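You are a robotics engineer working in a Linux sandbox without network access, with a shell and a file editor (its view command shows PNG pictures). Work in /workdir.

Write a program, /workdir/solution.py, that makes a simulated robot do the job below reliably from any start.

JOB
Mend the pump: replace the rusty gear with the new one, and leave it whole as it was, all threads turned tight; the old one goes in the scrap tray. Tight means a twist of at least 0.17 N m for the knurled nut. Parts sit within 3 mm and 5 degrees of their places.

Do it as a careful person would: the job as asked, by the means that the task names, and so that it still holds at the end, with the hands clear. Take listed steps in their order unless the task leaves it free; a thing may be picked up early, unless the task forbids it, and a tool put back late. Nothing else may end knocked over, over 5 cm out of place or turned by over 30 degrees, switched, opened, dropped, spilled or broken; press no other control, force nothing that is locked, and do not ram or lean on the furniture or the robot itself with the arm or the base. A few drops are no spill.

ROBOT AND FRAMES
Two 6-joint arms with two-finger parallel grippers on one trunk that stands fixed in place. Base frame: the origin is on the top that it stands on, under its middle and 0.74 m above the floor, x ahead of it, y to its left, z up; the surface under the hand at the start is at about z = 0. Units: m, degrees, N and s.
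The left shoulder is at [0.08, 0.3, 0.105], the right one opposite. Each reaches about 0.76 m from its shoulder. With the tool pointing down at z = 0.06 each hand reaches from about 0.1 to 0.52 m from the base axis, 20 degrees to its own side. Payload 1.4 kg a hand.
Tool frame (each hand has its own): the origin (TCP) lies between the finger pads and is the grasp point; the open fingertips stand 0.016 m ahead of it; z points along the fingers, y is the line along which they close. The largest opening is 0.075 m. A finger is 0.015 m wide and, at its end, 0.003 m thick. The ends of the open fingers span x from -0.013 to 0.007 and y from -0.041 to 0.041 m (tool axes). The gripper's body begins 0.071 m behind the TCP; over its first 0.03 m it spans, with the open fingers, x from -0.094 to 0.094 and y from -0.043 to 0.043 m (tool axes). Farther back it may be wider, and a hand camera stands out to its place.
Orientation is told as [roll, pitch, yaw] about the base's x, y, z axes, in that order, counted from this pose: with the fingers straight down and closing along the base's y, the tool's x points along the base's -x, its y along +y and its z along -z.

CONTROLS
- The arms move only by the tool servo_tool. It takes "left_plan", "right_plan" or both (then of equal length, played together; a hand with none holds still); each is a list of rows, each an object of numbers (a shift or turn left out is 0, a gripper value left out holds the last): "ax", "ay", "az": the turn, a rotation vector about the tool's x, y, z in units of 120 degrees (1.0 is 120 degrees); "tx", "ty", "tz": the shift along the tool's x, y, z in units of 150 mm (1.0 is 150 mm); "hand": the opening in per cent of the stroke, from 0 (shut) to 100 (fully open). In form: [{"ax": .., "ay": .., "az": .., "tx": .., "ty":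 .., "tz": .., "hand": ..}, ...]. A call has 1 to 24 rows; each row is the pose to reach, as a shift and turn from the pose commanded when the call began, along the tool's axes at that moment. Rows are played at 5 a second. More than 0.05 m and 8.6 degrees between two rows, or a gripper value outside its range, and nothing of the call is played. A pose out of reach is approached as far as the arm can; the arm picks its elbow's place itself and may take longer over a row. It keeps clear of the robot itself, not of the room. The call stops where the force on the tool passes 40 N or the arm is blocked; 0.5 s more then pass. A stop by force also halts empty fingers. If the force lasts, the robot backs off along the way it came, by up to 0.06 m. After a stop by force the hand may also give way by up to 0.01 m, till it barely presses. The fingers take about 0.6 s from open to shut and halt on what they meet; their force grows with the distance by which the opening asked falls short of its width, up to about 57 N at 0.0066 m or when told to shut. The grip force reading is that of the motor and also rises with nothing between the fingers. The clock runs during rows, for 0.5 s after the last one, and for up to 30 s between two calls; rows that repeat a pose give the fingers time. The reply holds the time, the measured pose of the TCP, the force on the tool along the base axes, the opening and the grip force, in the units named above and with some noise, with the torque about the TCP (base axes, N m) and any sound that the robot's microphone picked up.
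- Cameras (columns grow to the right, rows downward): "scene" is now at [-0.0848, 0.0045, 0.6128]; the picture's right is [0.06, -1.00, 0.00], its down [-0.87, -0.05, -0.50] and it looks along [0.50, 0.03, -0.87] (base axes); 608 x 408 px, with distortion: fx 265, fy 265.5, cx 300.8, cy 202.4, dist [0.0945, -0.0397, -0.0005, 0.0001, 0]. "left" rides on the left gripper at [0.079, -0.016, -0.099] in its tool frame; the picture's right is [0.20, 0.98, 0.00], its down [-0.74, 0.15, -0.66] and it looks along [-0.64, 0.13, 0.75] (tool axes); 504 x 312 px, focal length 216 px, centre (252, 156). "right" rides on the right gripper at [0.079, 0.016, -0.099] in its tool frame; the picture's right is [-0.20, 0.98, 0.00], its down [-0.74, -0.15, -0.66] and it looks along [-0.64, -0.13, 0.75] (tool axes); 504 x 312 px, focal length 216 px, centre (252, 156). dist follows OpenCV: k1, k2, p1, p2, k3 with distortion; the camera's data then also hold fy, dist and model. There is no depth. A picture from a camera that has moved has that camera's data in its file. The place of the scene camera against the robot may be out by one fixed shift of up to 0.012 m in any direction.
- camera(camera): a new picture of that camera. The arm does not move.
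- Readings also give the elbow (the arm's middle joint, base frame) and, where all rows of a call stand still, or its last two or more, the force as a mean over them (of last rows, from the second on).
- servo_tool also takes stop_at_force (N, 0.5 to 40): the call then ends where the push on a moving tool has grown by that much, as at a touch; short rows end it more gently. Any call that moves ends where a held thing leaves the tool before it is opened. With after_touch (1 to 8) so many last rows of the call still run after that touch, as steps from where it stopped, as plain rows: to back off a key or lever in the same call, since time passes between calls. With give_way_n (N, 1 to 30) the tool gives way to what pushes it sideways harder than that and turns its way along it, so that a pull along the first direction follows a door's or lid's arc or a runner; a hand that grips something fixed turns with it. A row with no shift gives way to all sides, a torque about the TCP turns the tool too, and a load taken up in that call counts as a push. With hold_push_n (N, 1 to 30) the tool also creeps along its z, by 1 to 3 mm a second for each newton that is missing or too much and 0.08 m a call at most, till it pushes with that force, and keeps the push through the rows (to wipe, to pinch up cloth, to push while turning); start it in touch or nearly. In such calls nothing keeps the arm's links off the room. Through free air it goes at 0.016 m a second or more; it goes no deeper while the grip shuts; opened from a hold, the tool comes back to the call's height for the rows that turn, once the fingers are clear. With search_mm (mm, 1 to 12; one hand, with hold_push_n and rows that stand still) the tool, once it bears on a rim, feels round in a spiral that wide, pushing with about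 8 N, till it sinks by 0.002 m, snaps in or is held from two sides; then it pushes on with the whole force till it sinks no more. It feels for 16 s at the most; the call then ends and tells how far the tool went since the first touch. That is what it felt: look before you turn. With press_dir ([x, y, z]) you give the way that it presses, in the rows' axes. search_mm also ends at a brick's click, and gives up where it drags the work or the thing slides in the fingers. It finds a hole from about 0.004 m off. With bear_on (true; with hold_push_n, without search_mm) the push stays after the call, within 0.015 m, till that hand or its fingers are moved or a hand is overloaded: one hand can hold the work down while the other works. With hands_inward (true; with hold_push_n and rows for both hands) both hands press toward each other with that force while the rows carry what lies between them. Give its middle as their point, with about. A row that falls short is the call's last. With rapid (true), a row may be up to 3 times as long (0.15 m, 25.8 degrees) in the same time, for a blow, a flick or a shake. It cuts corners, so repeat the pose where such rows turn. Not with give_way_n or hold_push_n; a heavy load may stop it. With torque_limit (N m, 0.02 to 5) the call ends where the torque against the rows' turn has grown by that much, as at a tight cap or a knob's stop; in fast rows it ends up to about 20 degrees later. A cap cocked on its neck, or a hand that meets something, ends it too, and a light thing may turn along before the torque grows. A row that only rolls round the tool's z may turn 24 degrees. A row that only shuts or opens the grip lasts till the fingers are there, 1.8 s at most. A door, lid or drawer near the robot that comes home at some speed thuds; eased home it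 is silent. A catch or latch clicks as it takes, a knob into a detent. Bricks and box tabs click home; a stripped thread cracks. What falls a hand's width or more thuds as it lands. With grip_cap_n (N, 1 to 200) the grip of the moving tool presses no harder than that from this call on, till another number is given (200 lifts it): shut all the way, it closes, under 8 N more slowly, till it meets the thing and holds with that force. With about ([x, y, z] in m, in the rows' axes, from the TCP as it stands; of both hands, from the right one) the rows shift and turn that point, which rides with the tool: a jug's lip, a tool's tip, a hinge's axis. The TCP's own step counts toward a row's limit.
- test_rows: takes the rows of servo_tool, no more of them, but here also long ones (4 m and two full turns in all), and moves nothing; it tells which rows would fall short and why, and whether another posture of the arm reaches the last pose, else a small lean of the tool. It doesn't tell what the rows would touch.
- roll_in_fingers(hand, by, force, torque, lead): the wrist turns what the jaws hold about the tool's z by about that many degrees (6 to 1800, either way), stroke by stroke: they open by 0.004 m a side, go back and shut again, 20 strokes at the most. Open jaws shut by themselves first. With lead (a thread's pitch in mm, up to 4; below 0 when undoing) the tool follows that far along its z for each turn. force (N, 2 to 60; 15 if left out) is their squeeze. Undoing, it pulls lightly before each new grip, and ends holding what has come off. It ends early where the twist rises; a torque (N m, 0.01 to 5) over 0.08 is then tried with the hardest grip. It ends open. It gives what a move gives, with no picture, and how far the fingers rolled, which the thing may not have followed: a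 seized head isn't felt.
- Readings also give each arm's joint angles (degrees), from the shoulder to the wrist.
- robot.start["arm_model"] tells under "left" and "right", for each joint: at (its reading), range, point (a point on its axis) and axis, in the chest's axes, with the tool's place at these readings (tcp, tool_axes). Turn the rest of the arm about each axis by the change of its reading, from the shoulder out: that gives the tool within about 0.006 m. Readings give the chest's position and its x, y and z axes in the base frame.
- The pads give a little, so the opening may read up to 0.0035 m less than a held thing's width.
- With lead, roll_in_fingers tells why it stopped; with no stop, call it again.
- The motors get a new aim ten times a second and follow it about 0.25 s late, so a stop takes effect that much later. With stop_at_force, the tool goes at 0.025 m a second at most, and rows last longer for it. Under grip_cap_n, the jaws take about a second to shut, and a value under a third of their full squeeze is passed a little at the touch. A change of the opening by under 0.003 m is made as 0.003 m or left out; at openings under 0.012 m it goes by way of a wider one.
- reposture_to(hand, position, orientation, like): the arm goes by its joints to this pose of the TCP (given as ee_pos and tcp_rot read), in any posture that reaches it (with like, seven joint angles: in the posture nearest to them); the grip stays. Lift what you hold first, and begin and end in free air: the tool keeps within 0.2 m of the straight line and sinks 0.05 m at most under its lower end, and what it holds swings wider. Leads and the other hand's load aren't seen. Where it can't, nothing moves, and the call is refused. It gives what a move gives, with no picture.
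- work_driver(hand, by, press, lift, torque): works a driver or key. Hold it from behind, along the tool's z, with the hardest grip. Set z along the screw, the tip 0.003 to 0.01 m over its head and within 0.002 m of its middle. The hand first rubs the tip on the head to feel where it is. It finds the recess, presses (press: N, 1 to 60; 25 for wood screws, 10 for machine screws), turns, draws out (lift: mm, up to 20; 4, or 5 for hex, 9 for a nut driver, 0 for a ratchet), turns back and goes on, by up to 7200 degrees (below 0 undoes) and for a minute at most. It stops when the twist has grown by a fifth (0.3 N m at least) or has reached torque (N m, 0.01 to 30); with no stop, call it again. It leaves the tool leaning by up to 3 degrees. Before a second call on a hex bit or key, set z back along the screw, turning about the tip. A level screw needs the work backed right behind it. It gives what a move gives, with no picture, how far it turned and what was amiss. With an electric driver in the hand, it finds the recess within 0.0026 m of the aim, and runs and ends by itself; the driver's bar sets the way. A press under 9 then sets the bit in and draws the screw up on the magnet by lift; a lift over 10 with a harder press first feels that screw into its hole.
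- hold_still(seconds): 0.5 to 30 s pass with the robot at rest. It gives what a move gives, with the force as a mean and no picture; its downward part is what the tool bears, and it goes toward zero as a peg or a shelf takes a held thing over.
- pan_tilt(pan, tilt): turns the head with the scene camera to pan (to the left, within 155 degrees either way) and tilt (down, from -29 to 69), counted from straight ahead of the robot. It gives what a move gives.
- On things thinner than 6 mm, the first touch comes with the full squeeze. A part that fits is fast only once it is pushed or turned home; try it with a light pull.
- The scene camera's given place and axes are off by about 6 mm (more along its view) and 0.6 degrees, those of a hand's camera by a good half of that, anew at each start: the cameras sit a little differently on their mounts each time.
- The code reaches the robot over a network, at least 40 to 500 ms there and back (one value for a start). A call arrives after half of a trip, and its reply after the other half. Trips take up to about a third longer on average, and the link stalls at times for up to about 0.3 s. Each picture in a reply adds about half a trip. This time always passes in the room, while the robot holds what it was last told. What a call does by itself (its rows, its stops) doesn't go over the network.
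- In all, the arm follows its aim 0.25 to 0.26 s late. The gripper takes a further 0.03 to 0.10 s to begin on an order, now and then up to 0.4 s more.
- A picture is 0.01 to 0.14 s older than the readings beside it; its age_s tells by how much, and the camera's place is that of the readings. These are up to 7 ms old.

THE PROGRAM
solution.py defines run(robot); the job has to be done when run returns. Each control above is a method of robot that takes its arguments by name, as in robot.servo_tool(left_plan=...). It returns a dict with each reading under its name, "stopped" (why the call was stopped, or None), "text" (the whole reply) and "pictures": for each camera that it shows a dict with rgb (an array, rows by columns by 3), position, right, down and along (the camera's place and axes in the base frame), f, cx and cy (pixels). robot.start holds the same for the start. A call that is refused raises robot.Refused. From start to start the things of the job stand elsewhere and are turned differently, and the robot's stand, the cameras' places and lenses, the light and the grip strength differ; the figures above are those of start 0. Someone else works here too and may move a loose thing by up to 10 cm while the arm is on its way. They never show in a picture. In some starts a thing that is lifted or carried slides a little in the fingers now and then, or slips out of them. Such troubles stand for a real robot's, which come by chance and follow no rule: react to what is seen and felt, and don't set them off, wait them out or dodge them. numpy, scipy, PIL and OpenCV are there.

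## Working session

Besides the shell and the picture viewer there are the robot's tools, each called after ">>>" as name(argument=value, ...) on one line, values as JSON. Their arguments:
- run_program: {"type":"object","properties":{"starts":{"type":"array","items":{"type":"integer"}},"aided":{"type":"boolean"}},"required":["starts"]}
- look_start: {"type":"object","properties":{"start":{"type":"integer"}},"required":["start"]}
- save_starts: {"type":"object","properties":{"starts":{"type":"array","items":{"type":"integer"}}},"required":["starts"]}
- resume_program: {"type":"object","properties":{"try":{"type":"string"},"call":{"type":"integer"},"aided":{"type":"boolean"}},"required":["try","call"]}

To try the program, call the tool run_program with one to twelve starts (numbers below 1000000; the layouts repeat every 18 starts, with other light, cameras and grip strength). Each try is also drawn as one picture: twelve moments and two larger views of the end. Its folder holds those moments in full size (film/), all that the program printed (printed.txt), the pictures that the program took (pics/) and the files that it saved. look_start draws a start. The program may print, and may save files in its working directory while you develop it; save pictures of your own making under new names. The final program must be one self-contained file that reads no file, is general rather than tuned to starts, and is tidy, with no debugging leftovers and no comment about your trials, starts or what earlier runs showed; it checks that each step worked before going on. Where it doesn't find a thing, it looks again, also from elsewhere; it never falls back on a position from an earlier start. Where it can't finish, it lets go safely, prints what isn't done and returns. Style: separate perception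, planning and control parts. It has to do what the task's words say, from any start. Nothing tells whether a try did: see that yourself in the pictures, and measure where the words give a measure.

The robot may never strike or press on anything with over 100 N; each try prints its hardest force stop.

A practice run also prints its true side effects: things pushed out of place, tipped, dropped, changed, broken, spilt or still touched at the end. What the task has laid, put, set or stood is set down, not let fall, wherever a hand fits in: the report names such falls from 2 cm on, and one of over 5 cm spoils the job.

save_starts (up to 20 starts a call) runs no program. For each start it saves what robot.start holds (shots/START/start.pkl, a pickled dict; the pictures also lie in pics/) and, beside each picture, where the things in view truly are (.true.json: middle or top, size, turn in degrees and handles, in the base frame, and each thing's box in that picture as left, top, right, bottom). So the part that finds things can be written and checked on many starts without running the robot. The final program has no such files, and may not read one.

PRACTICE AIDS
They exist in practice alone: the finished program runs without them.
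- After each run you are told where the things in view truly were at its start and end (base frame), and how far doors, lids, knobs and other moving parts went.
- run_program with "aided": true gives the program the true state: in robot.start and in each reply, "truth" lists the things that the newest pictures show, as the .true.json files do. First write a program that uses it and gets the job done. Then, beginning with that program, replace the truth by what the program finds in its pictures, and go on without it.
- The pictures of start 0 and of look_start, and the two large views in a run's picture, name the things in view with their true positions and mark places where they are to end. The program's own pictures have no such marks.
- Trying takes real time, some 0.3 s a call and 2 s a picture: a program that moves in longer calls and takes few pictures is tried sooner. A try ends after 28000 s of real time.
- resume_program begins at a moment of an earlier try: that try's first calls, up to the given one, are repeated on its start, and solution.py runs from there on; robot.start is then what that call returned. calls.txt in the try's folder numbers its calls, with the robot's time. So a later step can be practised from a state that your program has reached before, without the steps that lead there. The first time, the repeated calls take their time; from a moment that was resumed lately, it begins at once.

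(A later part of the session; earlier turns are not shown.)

```bash
cd /workdir && cat src/f_hand.py src/g_plan.py
```

```text
# ======================================================================================
# Control: one hand
# ======================================================================================

class Trouble(Exception):
    """A step that did not work."""


STROKE = 75 * MM


class Hand:
    """Moves in true poses: it allows for the readings' errors and for the joints' friction."""

    def __init__(self, robot, side):
        self.robot, self.side = robot, side
        self.chain, self.friction = Chain(robot.start, side), Friction()
        self.angles, self.slack = None, 0.0
        self.take(robot.start)
        self.aim, self.aim_known = self.angles.copy(), True
        view = View(robot.start['pictures'][side])
        self.wood = view.wood
        self.calibration = Calibration(self.chain, find_mount(view, read_pose(robot.start, side), self.opening))

    # ---- readings

    def take(self, reply):
        self.reply = reply
        rough = np.array(reply[self.side + '_joint angles'])[JOINTS] * DEG
        now, jacobian = self.chain.solve(rough)
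        scale = 1 / np.r_[[0.04 * MM] * 3, [0.04 * DEG] * 9]
        misfit = np.r_[gap(now, read_pose(reply, self.side)), np.zeros(6)]
        angles = rough + np.linalg.lstsq(np.vstack([jacobian, np.eye(6)]) * scale[:, None], misfit * scale, rcond=None)[0]
        if self.angles is not None:
            self.slack = float(np.clip(self.slack - (angles[0] - self.angles[0]) / (0.17 * DEG), -1, 1))
        self.angles = angles
        self.opening = reply[self.side + '_opening']
        self.squeezes = reply[self.side + '_finger_force'] > 12 and self.opening > 1 * MM
        self.force = np.array(reply[self.side + '_force'])
        self.moment = np.array(reply[self.side + '_moment'])

    @property
    def pose(self):
        return self.chain.forward(self.angles + self.calibration.offsets(self.slack))

    @property
    def shape(self):
        return gripper_shape(round(self.opening * 2000) / 2000)

    def look(self):
        view = View(self.robot.camera(camera=self.side)['pictures'][self.side], self.wood)
        mount = self.calibration.mount()
        view.tool, view.place = inv(mount), self.pose @ mount
        view.blockers = [(self.shape, view.tool)]
        return view

    # ---- reach

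    def motor_angles(self, T, near=None):
        offsets = self.calibration.offsets(0)
        angles = self.chain.inverse(T, self.chain.usual(T) if near is None else near + offsets)
        return None if angles is None else angles - offsets

    def pose_at(self, angles):
        return self.chain.forward(angles + self.calibration.offsets(0))

    def reaches(self, T, margin=1.5 * DEG):
        return self.chain.room(self.motor_angles(T)) > margin

    def eased(self, T, about=None, margin=1.2 * DEG):
        """Joint angles for the pose, the tool leaning outward as far as the reach demands; None where that won't do."""
        angles = None
        for lean in np.arange(0, 56, 1.5) * DEG:
            angles = self.motor_angles(self.chain.leaned(T, lean, about), angles)
            if self.chain.room(angles) > margin:
                return angles
        return None

    def clears_body(self, T):
        """Near the mast or an arm's foot, asks the robot whether it would go to this pose."""
        if all(norm(T[:2, 3] - column) > 0.19 for column in COLUMNS):
            return True
        reply = self.robot.test_rows(**{self.side + '_plan': [self.row(self.motor_angles(T))]})
        return 'would meet' not in reply['text']

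    # ---- motion

    def row(self, aim):
        step = inv(self.chain.forward(self.aim)) @ self.chain.forward(aim)
        values = np.r_[step[:3, 3] / 0.15, turn_vector(step[:3, :3]) / (120 * DEG)]
        return dict(zip(('tx', 'ty', 'tz', 'ax', 'ay', 'az'), map(float, values)))

    def send(self, aims, openings=None, **options):
        """Plays rows that aim the motors at these joint angles; `openings` maps a row's number to the fingers'
        opening from there on. True if all rows were played."""
        limits = np.array([0.045, 8 * DEG]) * (3 if options.get('rapid') else 1)
        rows, last = [], self.aim
        for number, aim in enumerate(aims):
            step = gap(self.chain.forward(last), self.chain.forward(aim))
            count = int(max(np.array([norm(step[:3]), norm(step[3:])]) / limits)) + 1
            rows += [(last + (aim - last) * (k + 1) / count, (openings or {}).get(number)) for k in range(count)]
            last = aim
        for first in range(0, len(rows), 24):
            plan = []
            for aim, opening in rows[first:first + 24]:
                plan.append(self.row(aim))
                if opening is not None:
                    plan[-1]['hand'] = float(np.clip(100 * opening / STROKE, 0, 100))
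            self.take(self.robot.servo_tool(**{self.side + '_plan': plan}, **options))
            if self.reply['stopped'] or 'out of reach' in self.reply['text']:
                log('STOP', brief(self.reply))  #dev
                self.aim, self.aim_known = self.angles.copy(), False
                return False
            self.aim = np.array(aim)
        return True

    def find_aim(self):
        """After a stop it is not known where the motors aim; in free air this sets it anew."""
        if not self.aim_known:
            T = self.chain.forward(self.angles)
            turned = Rotation.from_matrix(T[:3, :3] @ TOOL_DOWN).as_euler('xyz', degrees=True)
            aim = self.angles.copy()
            try:
                self.take(self.robot.reposture_to(hand=self.side, position=T[:3, 3].tolist(), orientation=turned.tolist(),
                                                  like=list(self.reply[self.side + '_joint angles'])))
                self.aim, self.aim_known = aim, not self.reply['stopped']
            except self.robot.Refused:
                pass

    def lead(self, path, free):
        """Aims that run ahead of a path of joint angles by what the friction holds back, and each joint's last run."""
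        aims, aim, at, run = [], self.aim.copy(), self.angles.copy(), np.zeros(6)
        backlash = self.calibration.values[6]
        link = at[0] + self.slack * backlash
        for angles in path:
            angles = angles.copy()
            if abs(angles[0] - link) > 0.03 * DEG:
                angles[0], link = angles[0] + np.sign(angles[0] - link) * backlash, angles[0]
            else:
                angles[0] = at[0]
            step = np.where(np.abs(angles - at) > 0.03 * DEG, angles - at, 0)
            way = np.sign(step)
            lag = self.friction.lag(way)
            if free and norm(path[-1] - self.angles) < 3 * DEG:
                lag = lag + way * np.clip(way * (aim - at - lag), 0, 0.25 * DEG)
            aim = np.where(way, angles + lag, aim)
            run = np.where(way * run < 0, 0, run) + step
            at = at + step
            aims.append(np.clip(aim, self.chain.limits[:, 0] + 0.1 * DEG, self.chain.limits[:, 1] - 0.1 * DEG))
        return aims, run

    def follow(self, path, openings=None, free=True, **options):
        """Moves through these joint angles, in free air or in touch with something. False if it was stopped."""
        aims, run = self.lead(path + path[-1:], free)
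        whole = self.send(aims, openings, **options)
        if whole and free and self.aim_known:
            self.friction.learn(np.sign(run) * (np.abs(run) > 0.4 * DEG), self.aim - self.angles)
        return whole

    def line(self, start, target, speed, ease=False):
        """Joint angles, row by row, along a straight line (speed in m a second)."""
        change, path = gap(start, target), []
        count = int(np.ceil(5 * max(norm(change[:3]) / speed, norm(change[3:]) / (35 * DEG), 0.01)))
        for share in np.arange(1, count + 1) / count:
            T = moved(start, change[:3] * share, change[3:] * share)
            path.append(self.eased(T) if ease else self.motor_angles(T, path[-1] if path else None))
            if self.chain.room(path[-1]) < -3 * DEG:
                raise Trouble('a pose is out of reach')
        return path

    def go(self, target, speed=0.05, free=True, ease=False, opening=None):
        return self.follow(self.line(self.pose, target, speed, ease), None if opening is None else {0: opening}, free)

    def settle(self, target, within=0.5 * MM, tries=4, point=(0, 0, 0)):
        """Creeps up to a pose until this point of the tool is so near its place, seen from above."""
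        for _ in range(tries):
            error = gap(self.pose @ pose(point), target @ pose(point))
            if norm(error[:3] * (1, 1, 0.3)) < within and norm(error[3:]) < 0.5 * DEG:
                break
            self.go(target, 0.04)
        log('   settled', mmdeg(gap(self.pose @ pose(point), target @ pose(point))), _)  #dev

    def relax(self):
        """Stops pushing, and stays where it is."""
        self.send([self.angles + self.friction.lag(0)] * 2)

    def grip(self, opening, force=200):
        self.send([self.aim] * 2, {0: opening}, grip_cap_n=force)


# ======================================================================================
# Planning: routes, grips and free spots
# ======================================================================================

HOVER = 21 * MM         # from a grip back to where the fingertips are clear of the part
SHALLOWEST = 14.6 * MM  # how far ahead of the TCP the fingers can still hold something

Grip = namedtuple('Grip', 'tool pinch opening')


def clearance(movers, bodies, limit):
    """About how near the moving (shape, pose) pairs come to the standing ones, `limit` at most."""
    for shape, T in movers:
        for other, place in bodies:
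            between = inv(place) @ T
            limit = other.distance(apply(between, shape.skin), limit)
            limit = shape.distance(apply(inv(between), other.skin), limit)
    return limit


def lowest(movers):
    return min(apply(T, shape.corners)[:, 2].min() for shape, T in movers)


def gripper_at(tool, opening):
    return [(gripper_shape(round(opening, 3)), tool)]


def distance_to(thing, points):
    """From points (x, y) to the thing's footprint."""
    corners = apply(inv(level(thing.place)) @ thing.place, thing.shape.corners)[:, :2]
    local = (np.asarray(points) - thing.place[:2, 3]) @ spin(yaw_of(thing.place))[:2, :2]
    return np.linalg.norm(np.maximum(0, np.maximum(corners.min(0) - local, local - corners.max(0))), axis=-1)


def above(T, height):
    """The pose raised to this height, and moved out of the nooks at the mast and the arms' feet."""
    outward = sum(unit(away) * max(0, 0.15 - norm(away)) for away in T[:2, 3] - COLUMNS)
    return moved(T, (*outward, max(0, height - T[2, 3])))


def lean_of(hold):
    """The angle between the fingers and the downward axis of a part that is held so."""
    return np.pi - tilt_of(hold)


class Planner:
    MARGIN = 11 * MM        # kept from everything on the way
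    CRUISE = 42 * MM        # the hand and its load stay this far above the bench, over what may have been moved there

    def __init__(self, hand, bench):
        self.hand, self.bench = hand, bench

    def route(self, target, load, opening):
        """Joint angles, row by row, that lead up, across and down to the target."""
        hand, here = self.hand, self.hand.pose
        carried = gripper_at(np.eye(4), max(opening, hand.opening)) + load
        bodies = self.bench.bodies()
        floor = self.CRUISE if norm((target - here)[:2, 3]) > 25 * MM else 5 * MM
        pace = np.array([0.03, 7 * DEG]) if load else np.array([0.045, 16 * DEG])

        def is_clear(angles, margin):
            movers = [(shape, hand.pose_at(angles) @ T) for shape, T in carried]
            return lowest(movers) > floor and clearance(movers, bodies, margin) >= margin

        margins = (2.5 * self.MARGIN,) * any(part.is_lost for part in self.bench.parts) + (self.MARGIN, 3 * MM)
        for margin, height in itertools.product(margins, np.arange(0.03, 0.21, 0.008)):
            tops = above(here, height), above(target, height)
            first, last = (hand.eased(T) for T in tops)
            if first is None or last is None or not is_clear(first, margin) or not is_clear(last, margin):
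                continue
            change = gap(*tops)
            count = int(max(norm(change[:3]) / pace[0], np.abs(last - first).max() / pace[1], norm(change[3:]) / pace[1])) + 1
            if all(is_clear(angles, margin) for angles in np.linspace(first, last, 2 * count + 3)[1:-1]):
                even = np.linspace(0, 1, int(1.3 * count) + 2)
                across = [first + (last - first) * share for share in (1 - np.cos(np.pi * even)) / 4 + even / 2]
                up, down = ([] if is_near(*ends, 1 * MM, np.pi) else hand.line(*ends, 0.07, ease=True)
                            for ends in ((here, tops[0]), (tops[1], target)))
                return up + across + across[-1:] * bool(down) + down
        raise Trouble('there is no clear way for the hand')

    def is_free(self, tool, opening, without, margin):
        """Whether the gripper fits in at this pose."""
        movers = gripper_at(tool, opening)
        return (lowest(movers) > -6 * MM and min(apply(tool, loft.rings)[..., 2].min() for loft in PALM) > 10 * MM
                and clearance(movers, self.bench.bodies(without), margin) >= margin)

    def viewpoint(self, point, side=0, distance=0.11):
        """A pose from which the hand's camera sees what is round this point, from so many degrees to one side; None if
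        there is none."""
        hand, chain = self.hand, self.hand.chain
        leans = (-45, -25) if norm(point[:2] - chain.foot) < 0.17 else (0, 30)
        for lean, farther, turned in itertools.product(leans, (0, 0.03, 0.06), (0, -20, 20, -45, 45, -90, 90)):
            tool = chain.leaned(pointing_down(point, chain.bearing(point) + (side + turned) * DEG), lean * DEG)
            angles = hand.eased(tool @ pose([0.02, 0, -distance - farther]), point, 3 * DEG)
            if angles is not None:
                tool = hand.pose_at(angles)
                if self.is_free(tool, STROKE, None, self.MARGIN + 3 * MM) and hand.clears_body(tool):
                    return tool
        return None

    def over_pump(self, turned, height, back):
        """A pose for looking at the whole pump."""
        centre = self.bench.pump.place[:3, 3] * (1, 1, 0)
        return pointing_down(centre + UP * height, self.hand.chain.bearing(centre) + turned * DEG) @ pose([back, 0, 0])

    # ---- at the pump

    def mounted_grip(self, part, pinch):
        """The grip, in the pump's frame, that takes a mounted part."""
        pump, point = self.bench.pump.place, apply(part.seat, pinch.tcp) + UP * part.rise
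        for turned in (0, 180, 30, -30, 150, -150, 60, -60) if part.is_round else (0, 180):
            tool = pointing_down(point, part.approach + turned * DEG)
            if (self.hand.reaches(pump @ tool, 4 * DEG) and self.is_free(pump @ tool, pinch.snug, part, 1 * MM)
                    and self.hand.reaches(backed(pump @ tool, part.mouth - part.seat[2, 3] - part.rise + 4 * MM))):
                return Grip(tool, pinch, pinch.snug)
        raise Trouble(f'the {part.name} is out of reach')

    def seating(self, part, pinch, hold, approach):
        """The pose in the pump's frame in which the part, held so, can be put in with the tool's heading nearest to
        `approach`. None if it cannot be put in with this hold."""
        hand, pump = self.hand, self.bench.pump.place
        if lean_of(hold) > 5 * DEG or pinch.width != part.pinch.width or (not part.period and norm(hold[:2, 3]) > 3.5 * MM):
            return None
        seats = [part.seat @ spin(k * part.key) for k in range(round(360 * DEG / part.key))]
        for seat in sorted(seats, key=lambda seat: abs(wrap(heading(seat @ inv(hold)) - approach))):
            tool = pump @ seat @ inv(hold)
            if (hand.reaches(tool, 4 * DEG) and hand.reaches(moved(tool, UP * (part.mouth - seat[2, 3] + 5 * MM)))
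                    and self.is_free(moved(tool, UP * 1.5 * MM), pinch.snug, part, 1.5 * MM)):
                return seat
        return None

    def stroke(self, centre, low, high):
        """The widest range of headings, half a turn at most, through which the tool can turn about a stud."""
        hand = self.hand
        yaws = hand.chain.bearing(centre[:3, 3]) - yaw_of(centre) + np.arange(-110, 111, 10) * DEG
        good = [all(hand.reaches(centre @ pointing_down(UP * z, yaw)) for z in (low, high)) for yaw in yaws]
        for span in range(18, 2, -1):
            firsts = [k for k in range(len(yaws) - span) if all(good[k:k + span + 1])]
            if firsts:
                first = firsts[len(firsts) // 2]
                return yaws[first], yaws[first + span]
        raise Trouble('the hand cannot turn at the nut')

    # ---- taking a loose part

    def pinch_poses(self, part):
        """(cost, lean, pinch, tool pose with the TCP at the pinch's point) for all the ways to close the fingers on the
        part as it lies. The less they lean against its axis, the more nearly upright it can be set down."""
        place, down = part.place, -part.place[:3, 2]
        wanted = yaw_of(place) + part.approach if part.key > 100 * DEG else self.hand.chain.bearing(place[:3, 3])
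        yaws = np.arctan2(-place[2, 0], place[2, 1]) + np.arange(0, 360, 15) * DEG if part.is_round else np.array([0, np.pi])
        for rank, pinch in enumerate(part.pinches):
            lines = np.array([UP, -UP]) if pinch.axis == 'z' else np.c_[np.cos(yaws), np.sin(yaws), 0 * yaws]
            for line in lines @ place[:3, :3].T:
                if abs(line[2]) > np.sin(50 * DEG):
                    continue
                ahead = unit(line * line[2] - UP)
                square = pose(apply(place, pinch.point), np.c_[np.cross(line, ahead), line, ahead])
                best = round(np.clip(np.arctan2(down @ square[:3, 0], down @ ahead) / DEG, -45, 45))
                for pitch in np.unique([best, 0, 12, -12, 24, -24, 33, -33, 41, -41, 47, -47]) * DEG:
                    tool = square @ pose(rotation=turn([0, pitch, 0]))
                    lean = angle_between(tool[:3, 2], down)
                    lean = min(lean, np.pi - lean) if part.two_faced else lean
                    slant = 0.6 * abs(np.arcsin(line[2])) + 0.15 * abs(pitch)
                    yield lean + slant + 6 * DEG * rank + 0.05 * abs(wrap(heading(tool) - wanted)), lean, pinch, tool

    def fitted_grip(self, part, pinch, tool, opening, margin):
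        """The grip with the fingers as deep as there is room for them; None if there is no room or no reach. At the
        edges of a flat part they may press on the bench, and hold with their corners when they lean."""
        hand, bottom = self.hand, lowest([(part.shape, part.place)])
        floor, shallowest = (bottom if bottom < 5 * MM else 0) + 0.3 * MM, SHALLOWEST
        if pinch.axis == 'x' and not part.is_round:
            floor, shallowest = floor - 2 * MM, shallowest + 4 * MM * norm(np.cross(tool[:3, 2], part.place[:3, 2]))
        deepest = max(pinch.depth, (floor - lowest(gripper_at(tool, pinch.width + 4 * MM))) / -tool[2, 2])
        if deepest > shallowest or not hand.reaches(backed(tool, deepest), 3 * DEG):
            return None
        for depth in np.linspace(deepest, shallowest, 3):
            T = backed(tool, depth)
            if (clearance(gripper_at(T, pinch.width + 4 * MM), [(part.shape, part.place)], 1 * MM) > 0
                    and self.is_free(moved(T, UP * margin), opening, part, margin)):
                way_in = all(self.is_free(backed(T, back), opening, part, 1 * MM) for back in np.array([0.5, 1, 2]) * HOVER)
                return Grip(T, pinch, opening) if way_in and hand.reaches(backed(T, HOVER)) and hand.clears_body(T) else None
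        return None

    def grips(self, part, most_lean=np.pi):
        """The grips in which the hand can take the part where it lies; the handiest first."""
        options = [(cost + extra * DEG, pinch, tool, opening, margin * MM)
                   for cost, lean, pinch, tool in self.pinch_poses(part) if lean <= most_lean
                   for extra, opening, margin in ((0, pinch.wide, 5), (20, pinch.wide, 1), (30, pinch.snug, 1))]
        options.sort(key=lambda option: option[0])
        return filter(None, (self.fitted_grip(part, *option[1:]) for option in options))

    def best_grip(self, part, for_pump):
        """For the pump, that is one in which the part can be put in, if there is any."""
        suited = (grip for grip in (self.grips(part, 4 * DEG) if for_pump else ())
                  if self.seating(part, grip.pinch, inv(grip.tool) @ part.place, part.approach) is not None)
        for grip in itertools.chain(suited, self.grips(part)):
            return grip
        raise Trouble(f'the hand cannot get at the {part.name}')

    # ---- setting a part down

    def free_spots(self, part, space):
        """Points (x, y) on the bench with so much space round the part; the nearest to the pump first."""
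        bench = self.bench
        points = GRID[::4, ::4].reshape(-1, 2)
        things = [thing for thing in (bench.pump, bench.leaflet, *bench.loose_things(part)) if thing.place is not None]
        room = np.min([distance_to(thing, points) for thing in things]
                      + [np.linalg.norm(points - point, axis=1) for point in bench.shunned], 0)
        reach = np.linalg.norm(points - self.hand.chain.foot, axis=1)
        good = (room > part.radius + 24 * MM) & (reach > 0.2) & (reach < 0.39) & (points[:, 0] > 0.13 + part.radius)
        cost = np.linalg.norm(points - bench.pump.place[:2, 3], axis=1) + 0.5 * points[:, 0]
        cost += 5 * np.maximum(0, part.radius + space - room)
        return points[good][np.argsort(cost[good])]

    def rest_slots(self, part):
        bench = self.bench
        if part.is_round or bench.rest.place is None:
            return []
        slots = sorted((bench.rest.place @ pose([x, 0, bench.rest.height]) for x in (-0.04, 0.04)), key=lambda T: T[0, 3])
        return [T @ spin(yaw) for T in slots for yaw in (0, np.pi)
                if all(distance_to(other, T[:2, 3]) > 0.04 for other in bench.loose_parts(part))
                and all(norm(point - T[:2, 3]) > 0.03 for point in bench.shunned)]

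    def bench_places(self, part, pinch, hold):
        """Poses in which the part or a fingertip touches the bench: as nearly upright as the wrist may allow and turned
        as in the pump, or else on its side so that the wrist can lean farther the next time."""
        fingers, lean = inv(hold)[:3, 2], lean_of(hold)
        azimuth = np.arctan2(fingers[1], fingers[0])
        spots = self.free_spots(part, 24 * MM if lean < 25 * DEG else 70 * MM)[:48:3]
        for tilt in np.arange(max(0, lean - 48 * DEG), lean + 1 * DEG, 6 * DEG):
            tipped = pose(rotation=turn(tilt * np.array([-np.sin(azimuth), np.cos(azimuth), 0]))) @ pose(-part.middle)
            height = -lowest([(part.shape, tipped)] + gripper_at(tipped @ inv(hold), pinch.snug))
            for x, y in spots:
                if lean < 25 * DEG:
                    yaws = yaw_of(self.bench.pump.place) + np.array([0, 45, -45, 90, -90, 135, -135, 180]) * DEG
                else:
                    yaws = self.hand.chain.bearing((x, y)) - azimuth + np.array([90, -90, 60, -60, 30, -30, 0]) * DEG
                yield from (pose([x, y, height]) @ spin(yaw) @ tipped for yaw in yaws)

    def parking(self, part, pinch, hold):
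        """Where to put the part for the time being, and whether that is on the ribbed rest."""
        hand, slots = self.hand, self.rest_slots(part) if lean_of(hold) < 25 * DEG else []
        for number, place in enumerate(itertools.chain(slots, self.bench_places(part, pinch, hold))):
            tool = place @ inv(hold)
            if (self.is_free(moved(tool, UP * 2 * MM), pinch.wide, part, 3 * MM) and hand.reaches(tool, 4 * DEG)
                    and hand.reaches(moved(tool, UP * 0.025)) and self.is_free(backed(tool, HOVER), pinch.wide, part, 3 * MM)
                    and hand.clears_body(tool)):
                return place, number < len(slots)
        raise Trouble(f'there is no room to put the {part.name} down')

    def into_tray(self, part, pinch, hold):
        """The tool pose that sets the part on the tray's floor, leaning as little as the reach allows."""
        hand, tray = self.hand, self.bench.tray
        points = [apply(tray.place, [x, y, 0.004]) for x in (-0.03, 0, 0.03) for y in (-0.015, 0, 0.015)]
        points.sort(key=lambda point: norm(point[:2] - hand.chain.foot))
        for lean, point, turned in itertools.product(np.arange(0, 61, 4) * DEG, points[:5], (60, 90, 30, 0, -30, -60)):
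            tool = hand.chain.leaned(pointing_down(point, hand.chain.bearing(point) + turned * DEG), lean)
            bottom = lowest([(part.shape, tool @ hold)] + gripper_at(tool, pinch.snug))
            tool = moved(tool, np.r_[(point - apply(tool @ hold, part.middle))[:2], point[2] - bottom])
            if (hand.reaches(tool, 3 * DEG) and hand.reaches(moved(tool, UP * 0.045))
                    and self.is_free(tool, pinch.wide, part, 8 * MM) and hand.clears_body(tool)):
                return tool
        raise Trouble('the scrap tray is out of reach')
```

```bash
cd /workdir && cat src/h1_carrier.py src/h2_scout.py src/h3_handler.py
```

```text
# ======================================================================================
# Control: moving the working hand with its load
# ======================================================================================

class Slipped(Trouble):
    """The held part has left the fingers."""


GOOD_FIT = 0.33         # the least score at which the pump or a held part counts as seen


class Carrier:
    """Moves the working hand, and keeps track of what it holds."""

    def __init__(self, robot):
        self.robot, self.bench = robot, Bench()
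        self.hand, self.idle = Hand(robot, 'left'), Hand(robot, 'right')
        self.planner = Planner(self.hand, self.bench)
        self.held = self.pinch = None   # the part in the hand, and how the fingers have it
        self.hold = self.grasp = None   # its pose in the tool frame: as last seen, and as it was taken or has slid

    def look(self):
        """A picture of the hand's camera; it also tells how the held part sits in the fingers."""
        view = self.hand.look()
        if self.held:
            hold, score = fit_in_hand(view, self.held, self.grasp)
            if score > GOOD_FIT:
                self.hold = hold
                if not is_near(self.grasp, hold, 2.5 * MM, 3.5 * DEG):
                    self.grasp = hold
            view.blockers.append((self.held.shape, view.tool @ self.hold))
            check_held(self, view)  #dev
        return view

    def check_hold(self):
        part = self.held
        if part and self.hand.opening < 0.55 * self.pinch.width - 2 * MM:
            log('SLIPPED', part.name, self.hand.opening, (self.hand.pose @ self.hold)[:3, 3] / MM, brief(self.hand.reply))  #dev
            part.lose(self.hand.pose @ self.hold)
            self.held = None
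            raise Slipped(f'the {part.name} slipped from the fingers')

    def move(self, target, speed=0.05, free=True, ease=False):
        whole = self.hand.go(target, speed, free, ease)
        self.check_hold()
        return whole

    def lift(self, height):
        self.move(moved(self.hand.pose, UP * height), 0.035, ease=True)

    def withdraw(self, distance=HOVER):
        self.move(backed(self.hand.pose, distance), ease=True)

    def travel(self, target, opening=None):
        """Goes over everything to a pose in free air."""
        hand, load = self.hand, [(self.held.shape, self.hold)] if self.held else []
        path = self.planner.route(target, load, hand.opening if opening is None else opening)
        inject(self, path)  #dev
        whole = hand.follow(path, None if opening is None else {min(2, len(path) - 1): opening}, rapid=not load)
        self.check_hold()
        if not whole:
            self.back_off()
            raise Trouble('the hand was stopped on its way')
        hand.find_aim()
        log('travelled', len(path), 'rows', mmdeg(gap(hand.pose, target)))  #dev

    def lower(self, tool, beyond=14 * MM):
        """Goes down to a pose, and so far beyond it, until something bears the load. Returns the height over the pose."""
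        hand = self.hand
        height = goal = (hand.pose - tool)[2, 3]
        while goal > -beyond and height < goal + (7 if goal > 0 else 3) * MM:
            goal = max(goal - 14 * MM, -3.5 * MM) if goal > 0 else goal - 4 * MM
            self.move(moved(tool, UP * goal), 0.025, free=False, ease=True)
            height = (hand.pose - tool)[2, 3]
        log('lowered', mmdeg(gap(tool, hand.pose)), hand.force, goal / MM)  #dev
        return height

    def close_on(self, part, place, grip):
        """Shuts the fingers on a part that is in this pose."""
        hand = self.hand
        if not hand.squeezes:
            hand.grip(0)
        log('closed on', part.name, hand.opening / MM, hand.reply[hand.side + '_finger_force'])  #dev
        if not grip.pinch.fits(hand.opening):
            if not part.mounted:
                part.misses.append(apply(place, part.middle))
                part.lose(place)
            hand.grip(grip.opening)
            raise Trouble(f'the fingers missed the {part.name}')
        hold = inv(hand.pose) @ place
        hold[1, 3] -= apply(hold, grip.pinch.point)[1]
        self.take(part, grip.pinch, hold @ part.turned_over if part.two_faced and hold[2, 2] > 0 else hold)

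    def take(self, part, pinch, hold):
        self.held, self.pinch, self.hold, self.grasp = part, pinch, hold, hold
        part.place = None

    def release(self, opening):
        """Stops pushing and opens the fingers. Returns where the part is left."""
        self.hand.relax()
        self.check_hold()
        place, self.held = self.hand.pose @ self.hold, None
        self.hand.grip(opening)
        return place

    def back_off(self):
        """Ends whatever the hand was at and brings it into free air; a part that is on its pins stays there."""
        hand = self.hand
        hand.relax()
        if self.held and self.held.mounted:
            self.held = None
        if hand.squeezes and not self.held:
            hand.grip(hand.opening + 10 * MM)
        if hand.pose[2, 3] < 0.125:
            (self.lift if self.held else self.withdraw)(HOVER)
        hand.find_aim()


# ======================================================================================
# Control: going to look
# ======================================================================================

class Scout(Carrier):
    """Takes the cameras to where things may be, and notes on the bench what they show."""
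    PUMP_VIEWS = ((20, 0.14, 0.02), (-60, 0.13, 0.02), (85, 0.122, 0), (0, 0.11, 0.09), (-15, 0.122, 0),
                  (50, 0.13, 0.04), (-40, 0.13, 0.04))

    def visit(self, viewpoint):
        """Goes to a pose to look from. False if there is no way there."""
        try:
            if viewpoint is not None:
                self.travel(viewpoint, None if self.held else STROKE)
            return viewpoint is not None
        except Slipped:
            raise
        except Trouble:
            return False

    # ---- getting to know the bench

    def head_views(self, first=None):
        """Pictures of the head's camera, from one direction after the other."""
        if first is not None:
            yield View(first)
        for pan, tilt in ((0, 58), (28, 55), (-28, 55)):
            self.robot.pan_tilt(pan=pan, tilt=tilt)
            yield View(self.robot.camera(camera='scene')['pictures']['scene'])

    def survey(self):
        """Finds the pump and what stands round it, picks the hand to work with and takes the other one away."""
        bench = self.bench
        bench.robot = [(robot_shape(self.robot.start, ('left', 'right')), np.eye(4))]
        for view in self.head_views(self.robot.start['pictures']['scene']):
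            if bench.leaflet.place is None:
                bench.leaflet.place = find_leaflet([view])
            for thing in (bench.pump, bench.tray, bench.rest):
                found = discover(view, thing, bench.bodies(), count=3) if thing.place is None else []
                if found and found[0][1] > GOOD_FIT:
                    thing.place = level(found[0][0], 0.0)
                    log('survey', thing.name, found[0][1], thing.place[:2, 3] / MM, yaw_of(thing.place) / DEG)  #dev
            if all(thing.place is not None for thing in (bench.pump, bench.tray, bench.rest)):
                break
        if bench.pump.place is None:
            raise Trouble('the pump is not to be seen')
        bench.new_gear.leads = list(hints(view, bench.new_gear, bench.bodies(), 5))
        if bench.pump.place[1, 3] * FOOT_Y[self.hand.side] < 0:
            self.hand, self.idle = self.idle, self.hand
            self.planner = Planner(self.hand, bench)
        y = FOOT_Y[self.idle.side]
        self.idle.go(pointing_down([0.25, 1.45 * y, 0.125], np.sign(y) * 35 * DEG), 0.15, ease=True)
        bench.robot = [(robot_shape(self.idle.reply, [self.idle.side]), np.eye(4))]

    def calibrate(self):
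        """Looks at the pump from several sides to learn where the hand and its camera truly are."""
        hand, bench, pump = self.hand, self.bench, self.bench.pump
        rough, sightings = pump.place, []
        for values in self.PUMP_VIEWS:
            if len(sightings) == 5 or not self.visit(self.planner.over_pump(*values)):
                continue
            view, shape = hand.look(), bench.pump_shape()
            T, score = fit_afresh(view, shape, pump.place)
            if not hand.calibration.sightings:
                other, better = fit_afresh(view, shape, pump.place @ spin(np.pi))
                if better > max(score, 0.45):
                    T, score, rough = other, better, rough @ spin(np.pi)
            log('calibrate', score, mmdeg(gap(pump.place, view.place @ T)))  #dev
            if score > 0.45:
                pump.place = hand.calibration.add('pump', rough, (0.01, 0.01, 2 * DEG), hand.angles, hand.slack, T)
                sightings.append((view, T))
                log('   cal', hand.calibration.values[:7] / DEG, pump.place[:2, 3] / MM, yaw_of(pump.place) / DEG)  #dev
        if len(hand.calibration.sightings) < 3:
            raise Trouble("the hand's camera does not make out the pump")
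        bench.pump_mean = pump.place
        for thing in (bench.tray, bench.rest, bench.leaflet):
            if thing.place is not None:
                thing.place = moved(thing.place, (pump.place - rough)[:3, 3])
        for view, T in sightings:
            view.place = pump.place @ inv(T)
        self.refine_leaflet([view for view, _ in sightings])

    def refine_leaflet(self, views):
        """The hand's camera tells better where the leaflet's foot runs, but does not see its ends."""
        leaflet, foot = self.bench.leaflet, find_leaflet(views)
        if leaflet.place is None:
            leaflet.place = foot
        elif foot is not None and abs((inv(foot) @ leaflet.place)[0, 3]) < 0.05:
            leaflet.place = foot @ pose([0, (inv(foot) @ leaflet.place)[1, 3], 0])
        log('leaflet', None if leaflet.place is None else np.r_[leaflet.place[:2, 3] / MM, yaw_of(leaflet.place) / DEG], foot is not None)  #dev

    # ---- at the pump

    def fit_pump(self, view):
        """Pose (in the camera) and score of the pump, as far from its known place as the readings may be out."""
        expected = inv(view.place) @ self.bench.pump_mean
        return view.fit(self.bench.pump_shape(), expected, view.tool, np.r_[[1.5 * MM] * 3, [0.4 * DEG] * 3])

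    def sight_pump(self):
        """Renews the pump's place against the hand's. Returns the picture."""
        bench, view = self.bench, self.look()
        T, score = self.fit_pump(view)
        if score < 0.42:
            T, score = max((T, score), fit_afresh(view, bench.pump_shape(), bench.pump_mean), key=lambda fit: fit[1])
        log('   pump', score, mmdeg(gap(bench.pump_mean, view.place @ T)))  #dev
        if score < GOOD_FIT:
            raise Trouble('the pump is not where it was')
        bench.pump.place = view.place @ T
        return view

    def is_on_pins(self, part):
        """Looks whether the part is on its pins, and notes how far above its seat."""
        rise, tilt, score = rise_on_pump(self.sight_pump(), part, self.bench)
        log('   rise', part.name, rise / MM, tilt / DEG, score, truth_of(self, part))  #dev
        if score < min(part.good_fit, 0.4) or tilt > 8 * DEG:
            return False
        part.mount(rise, tilt)
        return True

    def take_stock(self, part):
        """Finds out what has become of a part after something has gone wrong with it."""
        seat = self.bench.pump_mean @ part.seat
        if part.mounted or (part.is_lost and norm((part.last_place - seat)[:2, 3]) < 25 * MM):
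            for side in (0, -50):
                if self.visit(self.planner.viewpoint(apply(seat, part.middle), side, 0.055)) and self.is_on_pins(part):
                    return
            if part.mounted:
                part.lose(seat)
        if part.place is None:
            self.seek(part)

    # ---- on the bench

    def spot(self, thing, view=None):
        """Looks for a loose thing in one picture, first where it was. True if it is there."""
        view = view or self.look()
        if thing.fallen:
            place, score = follow_up(view, thing, self.bench.bodies(thing))
        else:
            place, score = find_upright(view, thing, self.bench)
        log('   spot', thing.name, 'fallen' * thing.fallen, score, None if place is None else np.r_[place[:3, 3] / MM, yaw_of(place) / DEG, tilt_of(place) / DEG],  #dev
            None if place is None or thing.place is None else mmdeg(gap(thing.place, place)), truth_of(self, thing))  #dev
        if score < thing.good_fit * (0.7 if thing.fallen else 1):
            return False
        thing.put_at(place if thing.place is None else thing.turned_like(place, thing.place))
        return True

    def search_points(self, thing, centre):
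        """Points (x, y) to look at: where the head's camera sees something like the thing, and then all over the bench."""
        robot = (robot_shape(self.hand.reply, ('left', 'right')), np.eye(4))
        yield from hints(next(self.head_views()), thing, self.bench.bodies(thing) + [robot], 3)
        points = GRID[:-40:35, 45:-20:40].reshape(-1, 2)
        yield from points[np.argsort(np.linalg.norm(points - centre[:2], axis=1))]

    def seek(self, thing):
        """Finds a loose thing: standing where it was or may be, or else a part in whatever way it lies."""
        last = self.bench.pump.place if thing.place is None else thing.place
        if not thing.fallen:
            known = thing.leads if thing.place is None else [last[:2, 3]]
            count = 6 if isinstance(thing, Part) and thing.place is not None else None
            for point in itertools.islice(itertools.chain(known, self.search_points(thing, last[:3, 3])), count):
                if self.visit(self.planner.viewpoint(np.r_[point, 0])) and self.spot(thing):
                    return
        if isinstance(thing, Part):
            if not thing.is_lost:
                thing.lose(last)
            if self.hunt(thing):
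                return
        raise Trouble(f'the {thing.name} is not to be found')

    def hunting_grounds(self, part):
        """Groups of viewpoints: where the part was lost, round the pump, and then farther and farther afield."""
        planner = self.planner
        below = np.r_[part.last_place[:2, 3], 0.02]
        yield [planner.viewpoint(below, side, 0.1) for side in (-45, 45)]
        yield [planner.over_pump(turned, 0.13, 0.02) for turned in (85, 0, -80)]
        for point in self.search_points(part, below):
            yield [planner.viewpoint(np.r_[point, 0], side) for side in (-35, 35)]

    def gather(self, hunt, viewpoints):
        """Adds pictures from these poses to a hunt. False if none could be taken."""
        bench, taken = self.bench, False
        for _ in filter(self.visit, viewpoints):
            view = self.look()
            T, score = self.fit_pump(view)
            bench.pump.place = view.place @ T if score > 0.42 else bench.pump_mean
            hunt.add(view)
            taken = True
            log('   hunt view', score, truth_of(self, hunt.part))  #dev
        return taken

    def hunt(self, part, rounds=None):
        """Finds a lost part, which may lie any way up and on anything; when all else has been searched, a doubtful find
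        will do. True if it is found."""
        hunt, doubtful = Hunt(part, self.bench), []
        for number, viewpoints in enumerate(itertools.islice(self.hunting_grounds(part), rounds)):
            leads = hunt.leads(4 if number < 2 else 2) if self.gather(hunt, viewpoints) else []
            for worth, place in sorted(map(hunt.identify, leads), key=lambda found: -found[0]):
                middle = apply(place, part.middle)
                log('   lead', number, worth, middle / MM, tilt_of(place) / DEG)  #dev
                if worth < 0.6 or not hunt.has_room(middle):
                    continue
                if self.gather(hunt, [self.planner.viewpoint(middle, side, 0.055 + part.radius) for side in (-40, 40)]):
                    worth, place = hunt.identify(middle)
                    log('   CLOSE', part.name, worth, apply(place, part.middle) / MM, tilt_of(place) / DEG, yaw_of(place) / DEG)  #dev
                    if worth > 1:
                        self.bench.adopt(part, place)
                        return True
                if worth > 0.6 and rounds is None:
                    doubtful.append((min(worth, 1), place))
                hunt.ruled_out.append(middle)
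        if doubtful:
            self.bench.adopt(part, max(doubtful, key=lambda found: found[0])[1])
        return bool(doubtful)


# ======================================================================================
# Control: taking loose parts and setting them down
# ======================================================================================

class Handler(Scout):
    def pick_up(self, part, for_pump):
        """Takes a loose part from where it lies; for the pump, if it can, in a grip that it can be put in with."""
        hand = self.hand
        for _ in range(5):
            if part.place is None and not part.mounted:
                self.seek(part)
            if part.mounted:
                raise Trouble(f'the {part.name} has landed on its pins')
            planned, grip = part.place, self.planner.best_grip(part, for_pump)
            log('grip', part.name, 'pinch', part.pinches.index(grip.pinch), 'lean', lean_of(inv(grip.tool) @ planned) / DEG, 'tool tilt', 180 - tilt_of(grip.tool) / DEG, 'heading', heading(grip.tool) / DEG, 'o', grip.opening / MM)  #dev
            self.travel(backed(grip.tool, 2 * HOVER), grip.opening)
            if not self.spot(part):
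                self.seek(part)
            elif is_near(planned, part.place, 12 * MM, 6 * DEG):
                break
        else:
            raise Trouble(f'the {part.name} does not stay put')
        tool = inv(planned) @ grip.tool
        self.move(backed(part.place @ tool, HOVER - 3 * MM), ease=True)
        if not self.spot(part) or not is_near(planned, part.place, 18 * MM, 10 * DEG):
            raise Trouble(f'the {part.name} has moved')
        hand.settle(backed(part.place @ tool, HOVER - 6 * MM), 1.2 * MM, 2)
        self.move(part.place @ tool, 0.03, free=False)
        log('at grip', mmdeg(gap(hand.pose, part.place @ tool)))  #dev
        self.close_on(part, part.place, grip)
        self.lift(12 * MM)

    def fetch(self, part):
        """Ends with the part in the hand so that it can be put into the pump; it may take some new grips to get there."""
        for _ in range(7):
            if not self.held:
                self.pick_up(part, for_pump=True)
            self.look()
            if self.planner.seating(part, self.pinch, self.hold, part.approach) is not None:
                return
            self.park(part)
        raise Trouble(f'no grip of the {part.name} suits the pump')

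    def park(self, part):
        """Sets the held part down on the ribbed rest or on the bench."""
        bench = self.bench
        for _ in range(6):
            place, on_rest = self.planner.parking(part, self.pinch, self.hold)
            planned, rest = place @ inv(self.hold), bench.rest.place
            log('parking', part.name, place[:3, 3] / MM, 'tilt', tilt_of(place) / DEG, 'lean', lean_of(self.hold) / DEG)  #dev
            self.travel(moved(planned, UP * 0.03))
            view = self.look()
            if not on_rest or self.spot(bench.rest, view):
                tool = (bench.rest.place @ inv(rest) @ place if on_rest else place) @ inv(self.hold)
                if not is_near(planned, tool, 20 * MM, 5 * DEG):
                    continue
                if self.lower(tool) < 8 * MM:
                    self.leave(part, on_rest)
                    return
                self.lift(25 * MM)
            bench.shunned.append(place[:2, 3])
        raise Trouble(f'the {part.name} cannot be set down')

    def leave(self, part, on_rest):
        """Lets go of a part that has been lowered, and looks how it comes to lie."""
        tips = [] if on_rest else gripper_at(self.hand.pose, self.hand.opening)
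        left = self.release(self.pinch.wide)
        if tilt_of(left) < 20 * DEG:
            part.place, part.fallen = level(left, lowest([(part.shape, left)] + tips)), False
        else:
            part.lose(left)
        self.withdraw(HOVER + 5 * MM)
        if part.is_lost or not self.spot(part):
            self.seek(part)

    def put_aside(self, part):
        """Ends with the part lying where it does not hinder the work at the pump."""
        if not self.held and self.bench.lies_on_pump(part):
            self.pick_up(part, for_pump=False)
        if self.held:
            self.park(part)

    def scrap(self, part):
        """Ends with the part lying in the tray."""
        bench, tray = self.bench, self.bench.tray
        if bench.in_tray(part):
            return
        if not self.held:
            self.pick_up(part, for_pump=False)
        if tray.place is None:
            self.seek(tray)
        for _ in range(4):
            planned, tool = tray.place, self.planner.into_tray(part, self.pinch, self.hold)
            self.travel(moved(tool, UP * 0.045))
            if not self.spot(tray):
                self.seek(tray)
            if is_near(planned, tray.place, 12 * MM, 8 * DEG):
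                break
        if self.lower(moved(tool, (tray.place - planned)[:3, 3]), 20 * MM) > 15 * MM:
            raise Trouble(f'the {part.name} does not go down into the tray')
        left = self.release(self.pinch.wide)
        part.lose(left)
        self.withdraw(HOVER + 15 * MM)
        if not self.hunt(part, rounds=1):
            part.place = left
        if not bench.in_tray(part):
            raise Trouble(f'the {part.name} is not in the tray')

    def set_down_here(self):
        """The last resort with a held part."""
        if self.held:
            self.lower(moved(self.hand.pose, -UP * lowest([(self.held.shape, self.hand.pose @ self.hold)])))
            self.leave(self.held, False)

    def recover(self, part=None):
        """After a trouble: ends with the hand empty and in free air, and with the part's whereabouts known."""
        self.back_off()
        if self.held:
            self.park(self.held)
        elif part:
            self.take_stock(part)

    def move_clear(self):
        self.travel(self.hand.pose_at(self.hand.chain.zero), None if self.held else STROKE)
```

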